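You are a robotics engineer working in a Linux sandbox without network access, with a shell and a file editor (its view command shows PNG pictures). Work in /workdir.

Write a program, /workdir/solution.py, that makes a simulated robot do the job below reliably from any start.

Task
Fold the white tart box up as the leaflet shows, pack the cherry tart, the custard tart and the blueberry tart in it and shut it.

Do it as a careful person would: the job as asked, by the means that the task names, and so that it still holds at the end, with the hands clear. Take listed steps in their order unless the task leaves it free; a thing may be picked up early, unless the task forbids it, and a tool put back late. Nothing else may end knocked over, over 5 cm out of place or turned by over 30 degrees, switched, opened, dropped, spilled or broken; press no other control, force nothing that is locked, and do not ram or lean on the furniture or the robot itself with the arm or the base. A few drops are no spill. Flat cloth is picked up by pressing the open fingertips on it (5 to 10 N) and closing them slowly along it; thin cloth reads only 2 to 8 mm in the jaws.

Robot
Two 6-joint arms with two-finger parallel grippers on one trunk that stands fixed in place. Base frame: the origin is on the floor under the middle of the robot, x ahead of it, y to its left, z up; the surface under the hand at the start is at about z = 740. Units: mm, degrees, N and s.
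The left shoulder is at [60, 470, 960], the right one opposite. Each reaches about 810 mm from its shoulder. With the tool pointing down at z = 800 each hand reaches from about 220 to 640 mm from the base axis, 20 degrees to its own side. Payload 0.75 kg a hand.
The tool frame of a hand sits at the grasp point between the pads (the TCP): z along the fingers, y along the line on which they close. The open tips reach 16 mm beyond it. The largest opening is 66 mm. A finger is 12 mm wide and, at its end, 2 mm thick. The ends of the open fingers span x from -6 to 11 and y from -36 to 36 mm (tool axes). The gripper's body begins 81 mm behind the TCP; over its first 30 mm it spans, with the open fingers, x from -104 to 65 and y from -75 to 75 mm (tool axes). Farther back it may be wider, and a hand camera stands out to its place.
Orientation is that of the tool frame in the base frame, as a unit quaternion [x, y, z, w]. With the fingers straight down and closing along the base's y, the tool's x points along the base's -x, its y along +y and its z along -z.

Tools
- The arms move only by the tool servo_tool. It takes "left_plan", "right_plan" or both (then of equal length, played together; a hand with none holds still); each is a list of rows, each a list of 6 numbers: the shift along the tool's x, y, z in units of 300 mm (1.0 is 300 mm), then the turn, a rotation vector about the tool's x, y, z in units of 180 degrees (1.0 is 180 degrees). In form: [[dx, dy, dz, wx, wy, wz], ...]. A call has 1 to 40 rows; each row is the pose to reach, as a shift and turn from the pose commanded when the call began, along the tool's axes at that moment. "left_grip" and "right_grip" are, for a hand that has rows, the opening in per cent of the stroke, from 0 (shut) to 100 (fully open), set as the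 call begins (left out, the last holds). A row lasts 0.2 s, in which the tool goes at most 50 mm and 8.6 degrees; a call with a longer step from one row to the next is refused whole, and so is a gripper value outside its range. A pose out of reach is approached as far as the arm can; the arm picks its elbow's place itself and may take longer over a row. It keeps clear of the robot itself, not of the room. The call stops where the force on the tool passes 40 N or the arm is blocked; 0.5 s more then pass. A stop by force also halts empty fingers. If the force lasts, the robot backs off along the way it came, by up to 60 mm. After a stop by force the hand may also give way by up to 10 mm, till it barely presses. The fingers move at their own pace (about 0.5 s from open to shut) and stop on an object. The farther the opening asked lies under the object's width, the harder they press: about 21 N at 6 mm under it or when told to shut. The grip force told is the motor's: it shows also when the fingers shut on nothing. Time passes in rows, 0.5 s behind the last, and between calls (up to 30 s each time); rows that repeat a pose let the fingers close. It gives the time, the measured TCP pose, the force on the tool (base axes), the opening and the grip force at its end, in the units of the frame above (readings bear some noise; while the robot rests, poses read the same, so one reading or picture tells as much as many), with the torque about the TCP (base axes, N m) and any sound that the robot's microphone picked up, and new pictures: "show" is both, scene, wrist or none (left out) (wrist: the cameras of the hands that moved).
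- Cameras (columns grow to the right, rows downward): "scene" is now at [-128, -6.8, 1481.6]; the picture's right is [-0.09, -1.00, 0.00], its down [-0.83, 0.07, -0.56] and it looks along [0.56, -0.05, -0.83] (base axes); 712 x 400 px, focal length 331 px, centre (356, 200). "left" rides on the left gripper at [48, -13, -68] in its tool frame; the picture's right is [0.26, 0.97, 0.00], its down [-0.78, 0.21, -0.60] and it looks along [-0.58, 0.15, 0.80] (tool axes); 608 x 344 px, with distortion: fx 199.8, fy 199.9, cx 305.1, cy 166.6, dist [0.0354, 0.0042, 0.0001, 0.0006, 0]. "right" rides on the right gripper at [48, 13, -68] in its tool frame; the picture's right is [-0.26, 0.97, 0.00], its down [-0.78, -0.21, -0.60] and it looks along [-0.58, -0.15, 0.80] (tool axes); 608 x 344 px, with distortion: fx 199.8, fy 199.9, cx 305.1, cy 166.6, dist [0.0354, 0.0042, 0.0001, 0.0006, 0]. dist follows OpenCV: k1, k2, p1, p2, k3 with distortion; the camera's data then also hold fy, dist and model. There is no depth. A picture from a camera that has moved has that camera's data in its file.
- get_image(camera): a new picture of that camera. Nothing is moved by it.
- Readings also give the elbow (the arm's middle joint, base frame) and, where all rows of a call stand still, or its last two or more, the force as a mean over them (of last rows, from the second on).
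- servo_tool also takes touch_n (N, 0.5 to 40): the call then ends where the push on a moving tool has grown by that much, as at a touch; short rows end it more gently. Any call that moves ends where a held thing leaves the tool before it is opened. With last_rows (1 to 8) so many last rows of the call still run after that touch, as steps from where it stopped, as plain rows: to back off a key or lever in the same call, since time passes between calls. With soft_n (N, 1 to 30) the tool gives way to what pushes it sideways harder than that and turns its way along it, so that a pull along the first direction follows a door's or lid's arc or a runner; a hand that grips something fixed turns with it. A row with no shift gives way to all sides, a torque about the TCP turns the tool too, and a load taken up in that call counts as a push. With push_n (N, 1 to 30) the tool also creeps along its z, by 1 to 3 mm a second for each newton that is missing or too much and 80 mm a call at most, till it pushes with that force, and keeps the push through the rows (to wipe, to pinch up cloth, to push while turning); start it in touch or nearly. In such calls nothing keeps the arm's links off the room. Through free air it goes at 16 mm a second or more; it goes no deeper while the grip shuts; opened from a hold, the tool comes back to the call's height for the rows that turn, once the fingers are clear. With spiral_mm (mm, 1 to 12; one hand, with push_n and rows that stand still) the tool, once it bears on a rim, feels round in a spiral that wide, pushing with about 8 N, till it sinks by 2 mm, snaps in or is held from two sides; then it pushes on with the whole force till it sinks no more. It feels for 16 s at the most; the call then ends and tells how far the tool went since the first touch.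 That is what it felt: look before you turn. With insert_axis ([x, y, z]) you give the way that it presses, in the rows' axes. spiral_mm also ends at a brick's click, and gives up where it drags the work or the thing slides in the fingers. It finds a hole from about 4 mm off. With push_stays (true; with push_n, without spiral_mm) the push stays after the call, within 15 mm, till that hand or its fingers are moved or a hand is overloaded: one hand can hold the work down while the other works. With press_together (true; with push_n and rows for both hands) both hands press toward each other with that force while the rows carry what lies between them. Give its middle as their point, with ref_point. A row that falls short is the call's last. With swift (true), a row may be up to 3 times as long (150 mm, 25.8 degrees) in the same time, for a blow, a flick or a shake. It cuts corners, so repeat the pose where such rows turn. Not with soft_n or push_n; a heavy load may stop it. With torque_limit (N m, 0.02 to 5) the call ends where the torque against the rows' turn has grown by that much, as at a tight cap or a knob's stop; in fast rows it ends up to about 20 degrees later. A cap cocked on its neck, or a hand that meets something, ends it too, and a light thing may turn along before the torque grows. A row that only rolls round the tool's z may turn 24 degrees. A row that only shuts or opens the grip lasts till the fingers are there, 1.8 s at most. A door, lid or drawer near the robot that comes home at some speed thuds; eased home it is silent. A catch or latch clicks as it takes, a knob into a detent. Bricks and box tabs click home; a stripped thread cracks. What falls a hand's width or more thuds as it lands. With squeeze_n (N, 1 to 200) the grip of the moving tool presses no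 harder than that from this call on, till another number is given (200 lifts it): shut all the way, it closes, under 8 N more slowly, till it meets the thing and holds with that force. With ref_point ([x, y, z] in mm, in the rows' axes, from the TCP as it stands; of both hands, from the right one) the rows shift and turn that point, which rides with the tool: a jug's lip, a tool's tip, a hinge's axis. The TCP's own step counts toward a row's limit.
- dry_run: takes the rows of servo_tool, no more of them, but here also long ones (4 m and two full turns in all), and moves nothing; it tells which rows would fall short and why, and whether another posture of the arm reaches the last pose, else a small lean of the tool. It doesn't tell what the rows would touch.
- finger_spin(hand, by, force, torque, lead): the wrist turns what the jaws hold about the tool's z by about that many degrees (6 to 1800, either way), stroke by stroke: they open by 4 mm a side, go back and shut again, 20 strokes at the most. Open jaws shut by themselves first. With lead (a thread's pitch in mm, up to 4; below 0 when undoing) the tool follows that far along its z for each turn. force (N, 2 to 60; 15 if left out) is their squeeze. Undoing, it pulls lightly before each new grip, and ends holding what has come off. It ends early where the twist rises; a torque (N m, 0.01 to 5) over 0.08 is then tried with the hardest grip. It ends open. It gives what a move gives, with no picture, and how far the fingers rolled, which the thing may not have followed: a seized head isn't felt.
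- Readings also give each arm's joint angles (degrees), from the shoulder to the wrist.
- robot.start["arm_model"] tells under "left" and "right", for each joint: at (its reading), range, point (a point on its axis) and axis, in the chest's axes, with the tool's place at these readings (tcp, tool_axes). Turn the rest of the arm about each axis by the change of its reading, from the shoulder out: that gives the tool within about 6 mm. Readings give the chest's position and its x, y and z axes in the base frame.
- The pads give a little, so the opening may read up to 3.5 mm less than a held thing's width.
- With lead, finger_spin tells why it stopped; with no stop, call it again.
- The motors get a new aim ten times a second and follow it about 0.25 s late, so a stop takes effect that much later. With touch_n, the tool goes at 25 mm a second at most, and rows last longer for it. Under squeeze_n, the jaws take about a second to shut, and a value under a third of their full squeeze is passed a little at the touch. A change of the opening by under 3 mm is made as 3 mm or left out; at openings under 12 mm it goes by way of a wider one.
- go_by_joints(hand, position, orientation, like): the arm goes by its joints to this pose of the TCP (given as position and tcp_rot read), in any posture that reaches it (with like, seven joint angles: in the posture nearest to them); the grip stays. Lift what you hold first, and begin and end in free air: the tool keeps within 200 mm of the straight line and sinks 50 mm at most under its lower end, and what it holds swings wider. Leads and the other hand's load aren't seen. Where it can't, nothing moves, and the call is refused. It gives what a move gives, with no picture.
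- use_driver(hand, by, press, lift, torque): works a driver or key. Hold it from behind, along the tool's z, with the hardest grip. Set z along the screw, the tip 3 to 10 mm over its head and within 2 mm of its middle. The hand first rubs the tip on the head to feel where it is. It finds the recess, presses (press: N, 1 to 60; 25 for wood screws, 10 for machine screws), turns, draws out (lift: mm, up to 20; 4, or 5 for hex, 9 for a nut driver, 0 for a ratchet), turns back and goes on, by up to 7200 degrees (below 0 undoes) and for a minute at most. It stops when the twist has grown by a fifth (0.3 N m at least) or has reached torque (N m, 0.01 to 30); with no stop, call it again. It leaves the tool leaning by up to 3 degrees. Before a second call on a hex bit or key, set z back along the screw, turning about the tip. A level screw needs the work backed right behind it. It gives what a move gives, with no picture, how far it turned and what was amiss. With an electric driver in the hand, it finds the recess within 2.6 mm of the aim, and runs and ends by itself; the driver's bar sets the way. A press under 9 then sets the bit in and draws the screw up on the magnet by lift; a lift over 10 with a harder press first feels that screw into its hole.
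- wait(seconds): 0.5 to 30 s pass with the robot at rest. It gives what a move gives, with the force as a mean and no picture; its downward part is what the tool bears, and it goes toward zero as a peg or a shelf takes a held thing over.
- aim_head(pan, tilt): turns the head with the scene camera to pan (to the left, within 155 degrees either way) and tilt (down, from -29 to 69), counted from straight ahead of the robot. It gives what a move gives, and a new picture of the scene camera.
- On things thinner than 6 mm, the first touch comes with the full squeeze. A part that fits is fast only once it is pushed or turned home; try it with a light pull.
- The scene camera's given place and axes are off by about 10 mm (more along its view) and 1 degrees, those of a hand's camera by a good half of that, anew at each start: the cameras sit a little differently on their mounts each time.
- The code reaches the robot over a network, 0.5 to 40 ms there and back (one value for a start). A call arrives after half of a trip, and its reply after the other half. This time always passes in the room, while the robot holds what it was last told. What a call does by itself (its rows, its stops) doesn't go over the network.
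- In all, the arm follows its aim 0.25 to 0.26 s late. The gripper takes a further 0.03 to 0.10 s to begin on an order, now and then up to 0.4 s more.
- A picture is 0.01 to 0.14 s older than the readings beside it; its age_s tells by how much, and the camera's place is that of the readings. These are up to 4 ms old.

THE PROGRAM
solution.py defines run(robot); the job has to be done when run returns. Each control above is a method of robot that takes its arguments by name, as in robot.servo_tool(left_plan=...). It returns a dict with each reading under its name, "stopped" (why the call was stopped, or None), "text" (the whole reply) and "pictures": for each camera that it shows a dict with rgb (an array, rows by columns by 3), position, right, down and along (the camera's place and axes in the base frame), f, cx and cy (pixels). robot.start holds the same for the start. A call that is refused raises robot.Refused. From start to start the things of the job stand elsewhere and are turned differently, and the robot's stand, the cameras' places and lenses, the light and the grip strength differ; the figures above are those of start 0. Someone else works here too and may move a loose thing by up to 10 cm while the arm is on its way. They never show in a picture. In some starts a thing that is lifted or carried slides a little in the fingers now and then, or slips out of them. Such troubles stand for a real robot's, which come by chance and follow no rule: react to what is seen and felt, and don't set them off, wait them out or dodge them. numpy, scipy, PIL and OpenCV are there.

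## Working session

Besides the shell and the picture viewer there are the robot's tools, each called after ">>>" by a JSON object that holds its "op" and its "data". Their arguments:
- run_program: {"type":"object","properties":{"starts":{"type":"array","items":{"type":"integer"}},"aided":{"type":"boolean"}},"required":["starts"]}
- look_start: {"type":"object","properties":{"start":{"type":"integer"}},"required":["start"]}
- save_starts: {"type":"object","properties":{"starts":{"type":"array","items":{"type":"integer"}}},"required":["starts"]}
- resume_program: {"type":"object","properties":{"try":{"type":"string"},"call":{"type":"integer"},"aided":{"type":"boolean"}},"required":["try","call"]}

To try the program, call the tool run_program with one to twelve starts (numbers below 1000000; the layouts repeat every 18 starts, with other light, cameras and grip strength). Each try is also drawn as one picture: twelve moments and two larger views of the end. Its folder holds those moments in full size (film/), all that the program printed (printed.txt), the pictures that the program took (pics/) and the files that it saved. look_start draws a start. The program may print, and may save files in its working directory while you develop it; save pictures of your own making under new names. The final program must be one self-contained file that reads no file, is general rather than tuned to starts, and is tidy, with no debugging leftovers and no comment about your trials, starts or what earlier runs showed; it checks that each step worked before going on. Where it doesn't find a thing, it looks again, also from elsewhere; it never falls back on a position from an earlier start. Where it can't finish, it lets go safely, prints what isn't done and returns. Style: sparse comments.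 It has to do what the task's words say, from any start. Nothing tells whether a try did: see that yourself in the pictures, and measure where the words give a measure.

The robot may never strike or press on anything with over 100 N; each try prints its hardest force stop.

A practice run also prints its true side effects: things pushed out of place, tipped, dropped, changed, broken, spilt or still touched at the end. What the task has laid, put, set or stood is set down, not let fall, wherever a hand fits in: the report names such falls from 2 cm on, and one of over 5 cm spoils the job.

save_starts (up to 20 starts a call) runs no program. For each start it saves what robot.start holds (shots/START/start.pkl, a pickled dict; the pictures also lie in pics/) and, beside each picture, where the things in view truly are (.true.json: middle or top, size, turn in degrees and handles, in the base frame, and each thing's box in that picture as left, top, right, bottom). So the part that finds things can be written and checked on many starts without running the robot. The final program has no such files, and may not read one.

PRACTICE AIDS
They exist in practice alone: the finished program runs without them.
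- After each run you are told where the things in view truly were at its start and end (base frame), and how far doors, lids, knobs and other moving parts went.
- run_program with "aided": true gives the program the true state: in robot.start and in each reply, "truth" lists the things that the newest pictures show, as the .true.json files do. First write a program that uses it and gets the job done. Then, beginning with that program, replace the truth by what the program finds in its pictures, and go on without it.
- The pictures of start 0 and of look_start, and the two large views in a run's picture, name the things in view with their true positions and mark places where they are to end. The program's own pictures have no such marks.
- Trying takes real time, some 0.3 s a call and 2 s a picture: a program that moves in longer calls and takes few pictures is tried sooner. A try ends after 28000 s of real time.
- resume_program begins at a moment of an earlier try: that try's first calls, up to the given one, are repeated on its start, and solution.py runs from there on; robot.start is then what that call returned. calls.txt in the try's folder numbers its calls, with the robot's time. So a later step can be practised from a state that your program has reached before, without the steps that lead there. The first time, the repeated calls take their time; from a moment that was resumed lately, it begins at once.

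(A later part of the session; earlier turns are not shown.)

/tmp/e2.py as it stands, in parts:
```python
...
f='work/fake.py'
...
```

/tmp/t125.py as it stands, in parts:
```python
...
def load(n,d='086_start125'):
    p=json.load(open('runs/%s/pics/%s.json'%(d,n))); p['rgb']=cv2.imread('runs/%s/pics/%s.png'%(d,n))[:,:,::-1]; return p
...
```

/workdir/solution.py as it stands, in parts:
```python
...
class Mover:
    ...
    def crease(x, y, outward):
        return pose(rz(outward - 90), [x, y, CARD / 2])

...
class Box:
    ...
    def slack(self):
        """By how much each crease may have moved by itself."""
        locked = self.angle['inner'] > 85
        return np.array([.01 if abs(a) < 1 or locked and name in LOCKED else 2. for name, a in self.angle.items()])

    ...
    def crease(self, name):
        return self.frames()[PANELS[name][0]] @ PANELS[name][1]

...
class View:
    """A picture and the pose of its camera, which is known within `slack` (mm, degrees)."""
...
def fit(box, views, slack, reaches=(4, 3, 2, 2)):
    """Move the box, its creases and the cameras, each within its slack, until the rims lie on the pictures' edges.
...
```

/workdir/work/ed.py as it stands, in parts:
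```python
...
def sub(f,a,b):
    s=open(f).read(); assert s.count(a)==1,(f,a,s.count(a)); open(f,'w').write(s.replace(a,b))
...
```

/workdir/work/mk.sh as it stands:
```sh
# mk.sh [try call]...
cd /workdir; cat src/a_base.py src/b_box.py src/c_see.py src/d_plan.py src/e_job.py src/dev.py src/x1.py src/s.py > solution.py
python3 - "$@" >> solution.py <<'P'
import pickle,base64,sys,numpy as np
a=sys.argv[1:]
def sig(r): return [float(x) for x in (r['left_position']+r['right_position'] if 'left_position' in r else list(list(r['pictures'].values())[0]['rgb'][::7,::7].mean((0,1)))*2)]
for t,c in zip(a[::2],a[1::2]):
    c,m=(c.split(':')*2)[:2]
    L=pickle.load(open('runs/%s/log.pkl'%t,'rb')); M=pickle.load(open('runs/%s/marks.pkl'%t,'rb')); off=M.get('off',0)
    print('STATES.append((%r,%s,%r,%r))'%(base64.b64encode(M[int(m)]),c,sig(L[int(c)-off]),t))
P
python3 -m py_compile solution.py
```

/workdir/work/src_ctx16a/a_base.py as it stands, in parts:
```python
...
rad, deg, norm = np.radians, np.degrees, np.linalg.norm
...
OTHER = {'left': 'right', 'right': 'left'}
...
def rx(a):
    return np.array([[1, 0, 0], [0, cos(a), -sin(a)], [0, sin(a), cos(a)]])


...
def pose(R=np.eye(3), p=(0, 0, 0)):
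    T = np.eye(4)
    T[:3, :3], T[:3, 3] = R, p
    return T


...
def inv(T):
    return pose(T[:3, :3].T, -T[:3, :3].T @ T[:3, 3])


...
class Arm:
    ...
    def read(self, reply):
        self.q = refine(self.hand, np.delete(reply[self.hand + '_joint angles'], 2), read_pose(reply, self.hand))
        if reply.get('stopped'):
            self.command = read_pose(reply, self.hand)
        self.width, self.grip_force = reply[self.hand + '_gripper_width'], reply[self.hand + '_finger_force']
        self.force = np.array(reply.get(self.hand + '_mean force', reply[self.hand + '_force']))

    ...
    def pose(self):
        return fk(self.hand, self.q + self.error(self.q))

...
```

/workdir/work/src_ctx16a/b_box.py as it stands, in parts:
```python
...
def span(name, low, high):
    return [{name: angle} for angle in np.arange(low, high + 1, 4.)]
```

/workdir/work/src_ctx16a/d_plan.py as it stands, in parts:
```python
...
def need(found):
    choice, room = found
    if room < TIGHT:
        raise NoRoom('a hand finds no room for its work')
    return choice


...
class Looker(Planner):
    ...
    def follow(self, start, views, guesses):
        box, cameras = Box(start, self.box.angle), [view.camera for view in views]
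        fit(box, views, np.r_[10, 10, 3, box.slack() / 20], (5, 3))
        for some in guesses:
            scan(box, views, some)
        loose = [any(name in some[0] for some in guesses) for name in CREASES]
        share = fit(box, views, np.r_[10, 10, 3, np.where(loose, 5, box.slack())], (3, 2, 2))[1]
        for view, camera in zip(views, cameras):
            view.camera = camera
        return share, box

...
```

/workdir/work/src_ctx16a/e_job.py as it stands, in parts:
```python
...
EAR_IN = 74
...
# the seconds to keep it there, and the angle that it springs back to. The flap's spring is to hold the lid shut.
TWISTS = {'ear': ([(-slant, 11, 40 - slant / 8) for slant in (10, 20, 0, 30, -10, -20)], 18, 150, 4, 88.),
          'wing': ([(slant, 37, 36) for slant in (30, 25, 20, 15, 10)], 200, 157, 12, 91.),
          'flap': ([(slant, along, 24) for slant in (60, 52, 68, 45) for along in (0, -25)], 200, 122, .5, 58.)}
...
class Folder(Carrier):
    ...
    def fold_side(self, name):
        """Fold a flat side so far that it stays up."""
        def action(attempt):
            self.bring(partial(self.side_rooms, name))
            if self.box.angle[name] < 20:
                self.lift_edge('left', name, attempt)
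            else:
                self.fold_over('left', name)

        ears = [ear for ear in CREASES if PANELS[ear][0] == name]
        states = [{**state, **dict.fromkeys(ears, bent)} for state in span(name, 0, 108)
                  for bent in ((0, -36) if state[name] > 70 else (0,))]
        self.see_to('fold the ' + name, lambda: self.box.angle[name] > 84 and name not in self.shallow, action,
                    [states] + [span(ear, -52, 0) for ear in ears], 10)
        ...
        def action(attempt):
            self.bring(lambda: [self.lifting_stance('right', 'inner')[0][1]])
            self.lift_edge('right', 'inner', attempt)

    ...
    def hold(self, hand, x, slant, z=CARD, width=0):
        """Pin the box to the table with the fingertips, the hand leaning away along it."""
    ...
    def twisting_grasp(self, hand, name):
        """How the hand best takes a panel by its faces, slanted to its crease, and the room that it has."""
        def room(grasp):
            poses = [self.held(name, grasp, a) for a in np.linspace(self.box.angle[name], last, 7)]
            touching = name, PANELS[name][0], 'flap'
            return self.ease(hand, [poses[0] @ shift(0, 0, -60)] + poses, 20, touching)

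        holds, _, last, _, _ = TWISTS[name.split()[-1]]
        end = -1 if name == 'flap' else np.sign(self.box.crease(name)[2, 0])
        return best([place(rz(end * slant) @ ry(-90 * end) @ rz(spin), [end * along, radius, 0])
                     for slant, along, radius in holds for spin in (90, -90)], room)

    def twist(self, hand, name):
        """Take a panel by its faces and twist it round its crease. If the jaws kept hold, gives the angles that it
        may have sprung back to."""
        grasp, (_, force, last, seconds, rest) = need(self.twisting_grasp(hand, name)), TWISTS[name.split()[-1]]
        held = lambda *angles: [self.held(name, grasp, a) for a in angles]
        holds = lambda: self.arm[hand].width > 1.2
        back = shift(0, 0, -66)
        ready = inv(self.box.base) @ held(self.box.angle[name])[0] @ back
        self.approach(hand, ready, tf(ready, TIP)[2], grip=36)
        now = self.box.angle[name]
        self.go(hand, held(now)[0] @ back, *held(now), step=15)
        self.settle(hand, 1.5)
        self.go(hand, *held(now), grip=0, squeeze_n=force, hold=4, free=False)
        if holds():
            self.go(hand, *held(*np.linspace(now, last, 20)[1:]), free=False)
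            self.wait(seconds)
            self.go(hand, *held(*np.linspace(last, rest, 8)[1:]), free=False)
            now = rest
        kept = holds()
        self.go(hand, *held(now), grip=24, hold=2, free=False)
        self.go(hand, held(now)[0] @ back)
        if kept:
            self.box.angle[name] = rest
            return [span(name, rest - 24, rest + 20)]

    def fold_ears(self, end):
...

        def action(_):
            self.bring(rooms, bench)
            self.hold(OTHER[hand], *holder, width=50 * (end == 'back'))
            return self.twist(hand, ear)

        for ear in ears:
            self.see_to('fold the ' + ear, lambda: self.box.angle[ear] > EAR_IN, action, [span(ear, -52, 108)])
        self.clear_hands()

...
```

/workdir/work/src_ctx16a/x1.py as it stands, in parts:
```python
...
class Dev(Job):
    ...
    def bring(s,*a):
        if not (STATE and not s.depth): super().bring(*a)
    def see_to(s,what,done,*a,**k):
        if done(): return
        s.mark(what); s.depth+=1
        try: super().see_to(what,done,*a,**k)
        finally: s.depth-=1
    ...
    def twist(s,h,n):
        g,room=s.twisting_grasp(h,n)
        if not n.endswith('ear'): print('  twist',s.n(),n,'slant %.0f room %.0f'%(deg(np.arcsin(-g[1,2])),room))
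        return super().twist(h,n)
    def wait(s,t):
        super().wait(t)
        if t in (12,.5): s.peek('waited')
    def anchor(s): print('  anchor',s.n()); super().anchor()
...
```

```bash
cd /workdir && cat > work/m3.py <<'E'
import pickle,sys,glob,re,numpy as np
sys.path.insert(0,'/workdir')
import solution
from solution import *
for d in sorted(glob.glob('runs/097_start*'))+sorted(glob.glob('runs/094_start*')):
    L=pickle.load(open(d+'/log.pkl','rb'))
    out=[]
    for ear,name in (('right back ear','far back ear'),('left back ear','near back ear')):
        seq=[(i,t['now'],e) for i,e in enumerate(L) if e.get('truth') for t in e['truth'] if t['name']=='white tart box '+ear]
        k=int(np.argmax([s[1] for s in seq])); i,a,e=seq[k]
        j=max(j for j in range(i) if 'true' in L[j]); b=Box(*L[j]['true']); C=b.crease(name); G=inv(C)@e['goal']['left']
        G0=pose(rx(-150))@G
        out.append('%.0f w%.1f/%.0f slant %.0f p%s R%s'%(a,e['left_gripper_width'],e['left_finger_force'],deg(np.arcsin(G0[1,2])),G0[:3,3].round(),np.round(e['left_wrist_torque'],2)))
    print(d[5:],*out,sep=' | ')
E
python work/m3.py; sed -n 1,425p src/a_base.py | grep -n "def \|^class " | head -80
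```

```text
097_start126 | 149 w2.1/18 slant 10 p[26. 40.  5.] R[ 0.1 -0.1  0. ] | 150 w2.2/18 slant 10 p[-26.  39.   2.] R[ 0.  -0.1  0. ]
097_start131 | 150 w2.1/23 slant 10 p[26. 29.  9.] R[ 0. -0.  0.] | 149 w2.1/23 slant 10 p[-26.  39.  -7.] R[0.1 0.  0. ]
097_start133 | 150 w2.1/17 slant 10 p[26. 31.  3.] R[0.1 0.  0. ] | 147 w2.2/16 slant 20 p[-25.  31.  -4.] R[0.  0.2 0.2]
097_start135 | 150 w2.2/18 slant 10 p[26. 24.  2.] R[ 0.1  0.1 -0. ] | 150 w2.2/18 slant 10 p[-26.  32.  -8.] R[ 0.1 -0.1  0.1]
097_start136 | 151 w2.2/17 slant 10 p[26. 33. -1.] R[0.2 0.1 0. ] | 150 w2.2/18 slant 10 p[-26.  31.  -0.] R[0.1 0.  0. ]
097_start137 | 151 w2.3/15 slant 10 p[26. 32.  2.] R[ 0.   0.1 -0. ] | 149 w2.3/15 slant 10 p[-26.  35.  -2.] R[-0.1  0.1  0. ]
097_start139 | 149 w2.2/16 slant 10 p[26. 35.  0.] R[ 0.1 -0.1  0. ] | 149 w2.2/17 slant 10 p[-26.  33.   1.] R[ 0.  -0.1  0. ]
097_start140 | 149 w2.1/17 slant 10 p[26. 33.  4.] R[-0.1  0.1 -0.1] | 149 w2.1/18 slant 10 p[-26.  36.  -2.] R[0.1 0.1 0.1]
097_start141 | 150 w2.3/17 slant 10 p[26. 35.  5.] R[-0.   0.1 -0. ] | 149 w2.0/16 slant 10 p[-26.  37.  -1.] R[0. 0. 0.]
097_start142 | 149 w2.1/21 slant 10 p[26. 33.  3.] R[ 0.1  0.2 -0. ] | 138 w3.6/20 slant 30 p[-23.  27.  -3.] R[0.1 0.5 0.4]
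097_start143 | 149 w2.2/16 slant 10 p[26. 33. -0.] R[ 0.1 -0.1  0. ] | 151 w2.2/15 slant 9 p[-26.  37.   0.] R[-0.1  0.   0. ]
097_start145 | 150 w2.1/19 slant 10 p[26. 34. -2.] R[0.1 0.2 0. ] | 150 w2.1/17 slant 10 p[-26.  32.   3.] R[-0.  -0.1  0. ]
094_start127 | 150 w2.1/17 slant 10 p[26. 34. -4.] R[ 0.2 -0.1 -0.1] | 149 w2.1/20 slant 10 p[-26.  30.   3.] R[-0.  -0.1  0.1]
094_start128 | 150 w2.3/16 slant 10 p[26. 33.  1.] R[ 0.1  0.1 -0. ] | 149 w2.1/17 slant 10 p[-26.  35.  -1.] R[0.1 0.1 0. ]
094_start129 | 150 w2.2/16 slant 10 p[26. 34.  0.] R[ 0.1 -0.  -0. ] | 150 w2.2/16 slant 10 p[-26.  33.   0.] R[-0.   0.1  0. ]
094_start130 | 149 w2.2/16 slant 10 p[26. 35.  2.] R[ 0.1 -0.1 -0. ] | 149 w2.2/18 slant 10 p[-26.  34.  -0.] R[-0.2 -0.2  0.1]
094_start131 | 150 w2.1/22 slant 10 p[26. 29.  8.] R[-0.  0.  0.] | 149 w2.1/19 slant 10 p[-26.  39.  -7.] R[ 0.1 -0.  -0. ]
094_start132 | 151 w2.1/17 slant 10 p[26. 33. -1.] R[0.1 0.2 0. ] | 149 w2.1/17 slant 10 p[-27.  38.   1.] R[-0.1  0.1  0. ]
094_start133 | 151 w2.2/17 slant 10 p[26. 31.  3.] R[-0.1 -0.   0. ] | 150 w2.1/17 slant 10 p[-26.  35.  -4.] R[ 0.   0.1 -0. ]
094_start134 | 149 w2.0/22 slant 10 p[26. 33. -3.] R[ 0.1 -0.  -0. ] | 150 w2.0/23 slant 10 p[-26.  30.   2.] R[-0.  -0.1 -0. ]
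094_start135 | 150 w2.2/17 slant 10 p[26. 25.  2.] R[ 0.1  0.  -0. ] | 150 w2.2/18 slant 10 p[-26.  32.  -7.] R[-0.1 -0.1  0. ]
094_start136 | 150 w2.2/17 slant 10 p[26. 33. -1.] R[ 0.1 -0.1  0. ] | 150 w2.2/18 slant 10 p[-26.  31.  -0.] R[-0.1  0.1  0. ]
094_start138 | 149 w2.2/18 slant 10 p[26. 27.  0.] R[0.1 0.  0. ] | 150 w2.2/18 slant 10 p[-26.  32.  -5.] R[-0.1 -0.1  0.1]
094_start144 | 149 w2.1/21 slant 10 p[26. 39.  5.] R[0.3 0.  0. ] | 149 w2.3/16 slant 10 p[-26.  38.   2.] R[ 0.1 -0.   0. ]
18:class Failed(Exception):
22:class Stopped(Failed):
26:class NoRoom(Failed):
32:def unit(v):
36:def cos(a):
40:def sin(a):
44:def rx(a):
48:def ry(a):
52:def rz(a):
56:def rotv(v):
60:def logr(R):
64:def pose(R=np.eye(3), p=(0, 0, 0)):
70:def shift(*d):
74:def inv(T):
78:def tf(T, P):
82:def place(R, p, at=TIP):
87:def blend(A, B, t, at=TIP):
92:def apart(A, B, at=TIP):
96:def flat_pose(x, y, yaw):
100:def bearing(v):
104:def yaw_of(T):
108:def tilt_of(axis):
112:def wrap(a):
126:def shoulder(hand):
130:def chain(hand, q):
145:def fk(hand, q):
149:def ik(hand, T):
165:def refine(hand, q, goal):
175:def joint_margin(hand, T):
180:def gravity_torque(hand, q):
187:def read_pose(reply, hand):
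191:class Arm:
194:    def __init__(self, hand):
206:    def read(self, reply):
213:    def error(self, q, cal=None):
218:    def pose(self):
221:    def solve(self, T):
227:    def lag_terms(self, q):
231:    def give(self, q, load):
236:    def downward(self, q, strain):
242:    def commands(self, path, load, free):
269:    def learn(self, sliding, terms, commanded):
278:def divide(start, path, step, turn, at=TIP, least=1):
288:class Mover:
289:    def __init__(self, robot):
295:    def take(self, reply):
301:    def anchor(self):
310:    def press_again(self, hand):
315:    def wait(self, seconds):
324:    def go(self, hand, *path, step=25, turn=6, rows=1, hold=0, free=True, grip=None, press=None, at=TIP,
366:    def miss(self, hand, at=TIP):
370:    def settle(self, hand, tolerance=.8):
375:    def insist(self, hand, at=TIP, limit=12, tolerance=1.):
387:    def rise(self, hand, height, **options):
400:def hand_blocks(hand, width):
414:def block_points(blocks):
418:def block_gap(blocks, points, margins=0):
423:def forearm(hand, T):
```

```bash
cd /workdir && cat > work/m4.py <<'E'
import pickle,sys,glob,re,numpy as np
sys.path.insert(0,'/workdir')
import solution
from solution import *
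def views_at(L,i):
    out=[]
    for j in (i,i+1):
        e=L[j]
        if e.get('call')!='get_image' or 'camera' not in e: break
        n=list(e['pictures'])[0]
        if j>i and n=='scene': break
        out.append(View(e['pictures'][n],e['camera'],(.5,.04) if n=='scene' else (.5,.15)))
    return out
def share(box,views):
    cams=[v.camera for v in views]; b=Box(box.base,box.angle)
    s=fit(b,views,np.r_[10,10,3,b.slack()],(5,3,3,2,2))[1]
    for v,c in zip(views,cams): v.camera=c
    return s,b
for d in sys.argv[1:]:
    L=pickle.load(open('runs/'+d+'/log.pkl','rb')); o=[]
    for i,e in enumerate(L):
        if e.get('call')=='get_image' and 'scene' in e['pictures'] and 'box' in e and e['box'][1]['back']>20 and e['box'][1]['flap']<45:
            V=views_at(L,i)
            if len(V)<2: continue
            box=Box(*e['box']); s,b=share(box,V)
            o.append('%d:%s %.2f(%.2f,%.2f)'%(i,list(L[i+1]['pictures'])[0][0],s,share(b,V[:1])[0],share(b,V[1:])[0]))
    print(d,*o[:9])
E
OMP_NUM_THREADS=1 python work/m4.py $(cd runs; ls -d 097_*)
```

```text
097_start126 682:l 0.57(0.67,0.01) 686:l 0.62(0.75,0.45) 697:l 0.51(0.60,0.37) 701:l 0.50(0.77,0.22) 711:l 0.59(0.78,0.40) 722:l 0.68(0.80,0.34) 730:l 0.67(0.79,0.29) 736:r 0.70(0.72,0.61) 742:l 0.71(0.71,0.73)
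097_start131 641:l 0.55(0.70,0.00) 645:l 0.62(0.73,0.49) 655:l 0.50(0.66,0.32) 659:l 0.48(0.74,0.26) 671:l 0.51(0.80,0.36) 682:l 0.67(0.75,0.41) 690:l 0.66(0.76,0.39) 696:r 0.73(0.75,0.47) 703:l 0.62(0.69,0.52)
097_start133 659:l 0.55(0.64,0.03) 663:l 0.60(0.70,0.48) 674:l 0.53(0.65,0.37) 678:l 0.44(0.71,0.17) 688:l 0.58(0.77,0.44) 699:l 0.70(0.77,0.44) 706:l 0.64(0.73,0.40) 712:r 0.69(0.67,0.71) 721:l 0.64(0.61,0.67)
097_start135 592:l 0.65(0.80,0.00) 596:l 0.72(0.88,0.55) 607:l 0.58(0.79,0.34) 611:l 0.62(0.84,0.45) 621:l 0.62(0.88,0.40) 632:l 0.80(0.86,0.52) 640:l 0.75(0.88,0.42) 646:r 0.82(0.84,0.71) 652:l 0.69(0.83,0.45)
097_start136 650:l 0.53(0.77,0.00) 669:l 0.73(0.88,0.58) 680:l 0.63(0.90,0.39) 691:l 0.84(0.92,0.48) 701:l 0.84(0.92,0.46) 707:r 0.91(0.93,0.73) 715:l 0.79(0.92,0.54)Traceback (most recent call last):
  File "/workdir/work/m4.py", line 23, in <module>
    V=views_at(L,i)
  File "/workdir/work/m4.py", line 8, in views_at
    e=L[j]
      ~^^^
IndexError: list index out of range
```

```bash
cd /workdir
python - <<'E'
exec(open('/workdir/work/ed.py').read())
sub(D,"""        share = fit(box, views, np.r_[10, 10, 3, np.where(loose, 5, box.slack())], (3, 2, 2))[1]
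""","""        slack = np.r_[10, 10, 3, np.where(loose, 5, box.slack())]
        share = fit(box, views, slack, (3, 2, 2))[1]
        # A hand's camera may see little of the box but its shaded side.
        share = max(share, fit(Box(box.base, box.angle), views[:1], slack, (2,))[1] - .1)
""")
sub(E,"""TWISTS = {'ear': ([(-slant, 11, 40 - slant / 8) for slant in (10, 20, 0, 30, -10, -20)], 18, 150, 4, 88.),
""","""EAR_HOLDS = [(-10, 11, 39), (-20, 11, 42), (0, 11, 40), (-30, 11, 45), (10, 11, 41), (20, 11, 42)]
TWISTS = {'front ear': (EAR_HOLDS, 18, 150, 4, 88.), 'back ear': (EAR_HOLDS, 18, 152, 14, 91.),
""")
sub(E,"holds, _, last, _, _ = TWISTS[name.split()[-1]]","holds, _, last, _, _ = TWISTS[name.split(' ', 1)[-1]]")
sub(E,"""        grasp, (_, force, last, seconds, rest) = need(self.twisting_grasp(hand, name)), TWISTS[name.split()[-1]]
""","""        grasp, (_, force, last, seconds, rest) = need(self.twisting_grasp(hand, name)), TWISTS[name.split(' ', 1)[-1]]
""")
sub(E,"""        def action(_):
            self.bring(rooms, bench)
            self.hold(OTHER[hand], *holder, width=50 * (end == 'back'))
            return self.twist(hand, ear)

        for ear in ears:
            self.see_to('fold the ' + ear, lambda: self.box.angle[ear] > EAR_IN, action, [span(ear, -52, 108)])
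""","""        def action(attempt):
            # A back ear that stands out over its crease wedges the back wall, so a doubtful one is twisted twice.
            self.shallow = {ear} if end == 'back' and not attempt else set()
            self.bring(rooms, bench)
            self.hold(OTHER[hand], *holder, width=50 * (end == 'back'))
            return self.twist(hand, ear)

        for ear in ears:
            self.see_to('fold the ' + ear, lambda: self.box.angle[ear] > (85 if ear in self.shallow else EAR_IN),
                        action, [span(ear, -52, 108)])
""")
sub('/workdir/src/x1.py',"""        if not n.endswith('ear'): print(""","""        if 'front' not in n: print(""")
sub('/workdir/src/x1.py',"if t in (12,.5)","if t in (12,14,.5)")
E
cat src/s.py; grep -n "==" runs/097_start142/dev.txt runs/097_start137/dev.txt runs/097_start136/dev.txt | grep back; sed -n 185,425p src/a_base.py
```

```text
def script(s): s.do()
runs/097_start142/dev.txt:57:== 612 fold the far back ear t1546
runs/097_start142/dev.txt:60:== 632 fold the near back ear t1616
runs/097_start142/dev.txt:63:== 652 raise the back wall t1697
runs/097_start137/dev.txt:34:== 485 fold the far back ear t1289
runs/097_start137/dev.txt:36:== 506 fold the near back ear t1361
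runs/097_start137/dev.txt:39:== 526 raise the back wall t1448
runs/097_start136/dev.txt:40:== 531 fold the far back ear t1388
runs/097_start136/dev.txt:43:== 553 fold the near back ear t1467
runs/097_start136/dev.txt:46:== 572 raise the back wall t1547


def read_pose(reply, hand):
    return pose(Rotation.from_quat(reply[hand + '_tcp_rot']).as_matrix(), reply[hand + '_position'])


class Arm:
    """One arm: where it truly is, and what to command so that it gets to a goal."""

    def __init__(self, hand):
        self.hand = hand
        self.cal = np.zeros(18)  # joint offsets, sag per N m, camera mount
        # A joint trails its command by a constant, by its weight, and by friction.
        self.lag = np.c_[np.zeros(6), [0, .05, 0, 0, 0, 0], [.15, .5, .45, .15, .4, .25], [0, .04, .04, 0, 0, 0]]
        spread = ([.05, 0, .1, 0], [.2, .05, .2, .03], [.2, .08, .2, .05], [.1, .3, .1, 0], [.1, .3, .2, 0],
                  [.1, 0, .1, 0])
        self.lag_cov = np.array([np.diag(np.square(s)) for s in spread])
        self.sense = np.zeros(6)
        self.load, self.press, self.trim = np.zeros(6), 0, 0
        self.command = self.goal = None

    def read(self, reply):
        self.q = refine(self.hand, np.delete(reply[self.hand + '_joint angles'], 2), read_pose(reply, self.hand))
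        if reply.get('stopped'):
            self.command = read_pose(reply, self.hand)
        self.width, self.grip_force = reply[self.hand + '_gripper_width'], reply[self.hand + '_finger_force']
        self.force = np.array(reply.get(self.hand + '_mean force', reply[self.hand + '_force']))

    def error(self, q, cal=None):
        cal = self.cal if cal is None else cal
        return cal[:6] + cal[6:12] * gravity_torque(self.hand, q)

    @property
    def pose(self):
        return fk(self.hand, self.q + self.error(self.q))

    def solve(self, T):
        q = ik(self.hand, T)
        if q is None:
            raise Failed('a pose is out of reach')
        return q - self.error(q)

    def lag_terms(self, q):
        G = gravity_torque(self.hand, q)
        return np.c_[np.ones(6), G, -self.sense, -self.sense * abs(G)]

    def give(self, q, load):
        """How far the joints yield to a force (load[:3]) exerted at a tool point (load[3:])."""
        T, P, A = chain(self.hand, q)
        return np.cross(A, tf(T, load[3:]) - P) @ load[:3] / 1000 / STIFFNESS

    def downward(self, q, strain):
        """The downward force that a strain of the joints amounts to."""
        T, P, A = chain(self.hand, q)
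        J = np.r_[np.cross(A, T[:3, 3] - P).T / 1000, A.T * .1]
        return -np.linalg.solve(J @ J.T + np.eye(6) * 1e-4, J @ (strain * STIFFNESS))[2]

    def commands(self, path, load, free):
        """Poses to command along a path, and the joints that end up sliding."""
        pressing = load[:3].any()
        loaded = pressing or self.load[:3].any()
        last = self.q if free else self.solve(self.goal)
        run, out = np.zeros(6), []
        for i, T in enumerate(path):
            q = self.solve(T)
            step, last, t = q - last, q, (i + 1) / len(path)
            self.sense = np.clip(self.sense * (.5 if pressing else .8) + step / (.1 if loaded else .07), -1, 1)
            run = np.where(run * step > 0, run + step, step)
            lag = self.lag_terms(q) * self.lag
            give = self.give(q, self.load) * (1 - t) + self.give(q, load) * t
            if pressing:
                # What is added against friction must neither lift the hand off nor trip the force stop.
                press, added = self.downward(q, give), -self.downward(q, lag[:, 2:].sum(1))
                excess = added - np.clip(added, -.15 * press, max(0, min(.25 * press, 27 - press)))
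                give += self.give(q, np.r_[0, 0, excess, load[3:]])
            out.append(fk(self.hand, q - lag.sum(1) + give))
        self.goal, self.load = path[-1], load
        lesson = abs(run) > .6, self.lag_terms(q), q - lag.sum(1)
        if not pressing:
            # Left on, what is added against friction would make the joints creep past the goal.
            out += [out[-1], fk(self.hand, q - lag[:, :2].sum(1))]
            self.sense = np.zeros(6)
        return out, lesson

    def learn(self, sliding, terms, commanded):
        seen = self.q - commanded
        for j in np.flatnonzero(sliding):
            P, h = self.lag_cov[j], terms[j]
            gain = P @ h / (h @ P @ h + .01)
            self.lag[j] += gain * np.clip(seen[j] - h @ self.lag[j], -.6, .6)
            P += np.diag([.0005, 0, .0005, 0]) - np.outer(gain, h @ P)


def divide(start, path, step, turn, at=TIP, least=1):
    out = []
    for T in path:
        far, angle = apart(start, T, at)
        n = int(max(least, np.ceil(far / step - 1e-6), np.ceil(angle / turn - 1e-6)))
        out += [blend(start, T, (i + 1) / n, at) for i in range(n)]
        start = T
    return out


class Mover:
    def __init__(self, robot):
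        self.robot = robot
        self.arm = {hand: Arm(hand) for hand in SIGN}
        self.clicks = 0
        self.take(robot.start)

    def take(self, reply):
        self.clicks += str(reply.get('heard')).count('click')
        for arm in self.arm.values():
            arm.read(reply)
        return reply

    def anchor(self):
        """Make the commanded poses known by commanding the present ones; a stop leaves them some mm off."""
        for hand, arm in self.arm.items():
            T = arm.command = fk(hand, arm.q)
            with suppress(self.robot.Refused):
                self.take(self.robot.go_by_joints(hand=hand, position=T[:3, 3].tolist(),
                                                  orientation=Rotation.from_matrix(T[:3, :3]).as_quat().tolist(),
                                                  like=np.insert(arm.q, 2, 0).tolist()))

    def press_again(self, hand):
        """A stop ends the push of both hands."""
        if self.arm[hand].press:
            self.go(hand, self.arm[hand].goal)

    def wait(self, seconds):
        """An overloaded hand may be eased off meanwhile, even with no stop told."""
        before = {hand: norm(arm.force) for hand, arm in self.arm.items()}
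        reply = self.take(self.robot.wait(seconds=seconds))
        if reply['stopped'] or any(norm(reply[hand + '_force']) < before[hand] - 15 for hand in SIGN):
            self.anchor()
            for hand in SIGN:
                self.press_again(hand)

    def go(self, hand, *path, step=25, turn=6, rows=1, hold=0, free=True, grip=None, press=None, at=TIP,
           push=(0, 0), carrying=False, **options):
        """Lead the hand through true poses; press is a downward force at the tool point `at`."""
        arm = self.arm[hand]
        if press and arm.press:
            felt = norm(arm.force)
            arm.trim = .8 * arm.trim + np.clip(felt, .85 * arm.press, 30) - felt
            arm.trim = np.clip(arm.trim, -.6 * press, .3 * press)
        elif press is not None:
            arm.trim = 0
        if press is not None:
            arm.press = press
        load = arm.load if press is None else np.r_[push, -press - arm.trim, at]
        free = free and not load[:3].any() and not arm.load[:3].any()
        if press:
            rows = max(rows, int(abs(arm.solve(path[-1]) - arm.solve(arm.goal)).max() / 5 / len(path)))
        commands, lesson = arm.commands(divide(arm.goal, path, step, turn, least=rows), load, free)
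        plan = divide(arm.command, commands, 48, 8.3, at=(0, 0, 0)) + commands[-1:] * hold
        if grip is not None:
            options[hand + '_grip'] = float(np.clip(grip / .66, 0, 100))
        while plan:
            part, plan = plan[:40], plan[40:]
            steps = [inv(arm.command) @ T for T in part]
            options[hand + '_plan'] = [(D[:3, 3] / 300).tolist() + (logr(D[:3, :3]) / 180).tolist() for D in steps]
            reply, arm.command = self.robot.servo_tool(**options), part[-1]
            self.take(reply)
            if reply['stopped'] or 'out of reach' in reply['text']:
                self.anchor()
                if carrying or 'left the tool' not in (reply['stopped'] or ''):
                    arm.goal, arm.load, arm.press = arm.pose, np.zeros(6), 0
                    self.press_again(OTHER[hand])
                    raise Stopped('the %s hand was stopped (%s)' % (hand, reply['stopped'] or 'out of reach'))
                self.press_again(OTHER[hand])
                nearest = np.argmin([sum(apart(arm.command, T)) for T in part])
                plan = divide(arm.command, part[nearest:] + plan, 48, 8.3, at=(0, 0, 0))
        if free and norm(self.miss(hand)) > 25:
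            self.anchor()
            self.press_again(OTHER[hand])
            self.go(hand, arm.goal, free=False, carrying=carrying)
        elif free and norm(arm.force) < 4:
            arm.learn(*lesson)

    def miss(self, hand, at=TIP):
        arm = self.arm[hand]
        return tf(arm.pose, at) - tf(arm.goal, at)

    def settle(self, hand, tolerance=.8):
        for _ in range(3):
            if norm(self.miss(hand)) > tolerance:
                self.go(hand, self.arm[hand].goal)

    def insist(self, hand, at=TIP, limit=12, tolerance=1.):
        """Push on until a tool point is where it should be, against what resists it."""
        arm = self.arm[hand]
        goal, extra = arm.goal, np.zeros(3)
        for _ in range(4):
            miss = tf(goal, at) - tf(arm.pose, at)
            if norm(miss) < tolerance or norm(extra) > limit - .1:
                break
            extra += miss
            extra *= min(1, limit / norm(extra))
            self.go(hand, shift(*extra) @ goal, free=False, rows=2)

    def rise(self, hand, height, **options):
        """Go up, and toward the shoulder as far as the arm's reach asks for."""
        T = self.arm[hand].goal
        inward, up = unit(shoulder(hand)[:2] - T[:2, 3]), max(0, TABLE + height - tf(T, TIP)[2])
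        for back in (0, 5, 10, 20, 35):
            above = shift(*inward * back, up) @ T
            if joint_margin(hand, above) > 0 and ik(hand, above)[2] > 22:
                break
        self.go(hand, above, **options)


# ---------------------------------------------------------------- clearance

def hand_blocks(hand, width):
    """The gripper as blocks (low corner, high corner) in the tool frame."""
    w, y = width / 2, 13 * SIGN[hand]
    blocks = [[(-37, -75, -108), (17, 75, -78)], [(-40, -35, -215), (30, 35, -108)],
              [(17, y - 22, -110), (65, y + 22, -66)], [(-118, -25, -145), (-37, 25, -95)]]
    for back, front, half, thick in ((0, 15.5, 7, 5), (-16, 0, 13, 11), (-36, -16, 20, 18), (-78, -36, 28, 26)):
        blocks += [[(-half, w, back), (half, w + thick, front)], [(-half, -w - thick, back), (half, -w, front)]]
    return np.array(blocks, float)


GRID = np.stack(np.meshgrid(*[[0, .5, 1]] * 3), -1).reshape(-1, 1, 3)
DECK = np.array([[(-400, -605, 0), (185, 605, 833)]], float)


def block_points(blocks):
    return (blocks[:, 0] + GRID * (blocks[:, 1] - blocks[:, 0])).reshape(-1, 3)


def block_gap(blocks, points, margins=0):
    outside = np.maximum(blocks[:, None, 0] - points, points - blocks[:, None, 1])
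    return (norm(np.maximum(outside, 0), axis=-1) + np.minimum(outside.max(-1), 0) - margins).min()


def forearm(hand, T):
    _, P, _ = chain(hand, ik(hand, T))
    return np.linspace(P[2], P[3], 8)
```

```bash
cd /workdir && bash work/mk.sh && (OMP_NUM_THREADS=1 timeout 500 python work/fake.py 7 1,5,11,16 -v 2>&1 | cut -c1-400); bash work/mk.sh; cp -r src work/src_ctx17a
```

```text
1:7 t2 [390 36 -96]ch(399,-342) cu(276,-269) bl(500,-371) | SV FS SV NS IW FFE Not done: fold the box, pack the tarts, shut the box ('ear').
5:7 t16 [320 256 -57]ch(459,-106) cu(573,183) bl(550,24) | SV FS bl:l(560,75)33/33 ch:r(590,-190)8/8 bl:l(570,95)16/16 [435 20 -70 g75] SV NS IW FFE [395 -30 -76 g74] Not done: fold the box, pack the tarts, shut the box ('ear').
11:7 t8 [301 185 -26]ch(465,-62) cu(562,-218) bl(590,175) | SV FS cu:r(575,-235)8/8 ch:l(560,75)33/33 [435 -15 -70 g88] SV NS IW FFE [395 -30 -82 g74] Not done: fold the box, pack the tarts, shut the box ('ear').
16:7 t20 [366 349 -20]ch(481,129) cu(565,-9) bl(371,54) | SV FS cu:l(560,75)42/42 bl:l(610,210)8/8 cu:l(600,120)24/24 ch:l(620,275)8/8 [435 40 -70 g22] SV NS IW FFE [395 -15 -76 g115] Not done: fold the box, pack the tarts, shut the box ('ear').
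failed [(1, 7), (5, 7), (11, 7), (16, 7)] of 4 carries 2.25
```

```bash
cd /workdir && grep -n "TWISTS" work/fake.py; sed -i "s/TWISTS\[\([a-z]*\)\.split()\[-1\]\]/TWISTS[\1.split(' ',1)[-1]]/g" work/fake.py; (OMP_NUM_THREADS=1 timeout 500 python work/fake.py 7 1,5,11,16 -v 2>&1 | cut -c1-400); bash work/mk.sh
```

```text
68:    def twist(s,h,n): super().twist(h,n); s.box.angle[n]=TWISTS[n.split()[-1]][4]; s.box.angle['flap']=-4 if 'wing' in n else s.box.angle['flap']; s.box.angle.update({'back':35+s.noise(2.5,1)[0],'lid':9+s.noise(4,1)[0]} if n=='flap' else {}); s.creep(1 if 'ear' not in n else 2)
1:7 t6 [390 36 -96]ch(399,-342) cu(276,-269) bl(500,-371) | SV FS SV NS IW FFE NFE FW ch:r(375,-365)8/8 FBE NBE BW FW NW F P ch:r(356,73)16/16 cu:r(348,3)8/8 bl:r(405,29)16/16 L 
5:7 t20 [320 256 -57]ch(459,-106) cu(573,183) bl(550,24) | SV FS bl:l(560,75)33/33 ch:r(590,-190)8/8 bl:l(570,95)16/16 [435 20 -70 g75] SV NS IW FFE [395 -30 -76 g74] NFE FW FBE NBE BW FW NW F P ch:r(350,11)8/8 cu:l(367,-57)16/16 bl:l(412,-13)16/16 L 
11:7 t12 [301 185 -26]ch(465,-62) cu(562,-218) bl(590,175) | SV FS cu:r(575,-235)8/8 ch:l(560,75)33/33 [435 -15 -70 g88] SV NS IW FFE [395 -30 -82 g74] NFE FW FBE NBE BW FW NW F P ch:l(374,3)16/16 cu:r(388,-65)8/8 bl:l(434,-24)16/16 L 
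16:7 t24 [366 349 -20]ch(481,129) cu(565,-9) bl(371,54) | SV FS cu:l(560,75)42/42 bl:l(610,210)8/8 cu:l(600,120)24/24 ch:l(620,275)8/8 [435 40 -70 g22] SV NS IW FFE [395 -15 -76 g115] NFE FW [435 0 -82 g112] FBE [435 -15 -76 g115] NBE BW FW NW F P ch:l(401,16)8/8 cu:l(417,-52)24/24 bl:l(462,-9)24/24 L 
failed [] of 4 carries 5.5
```

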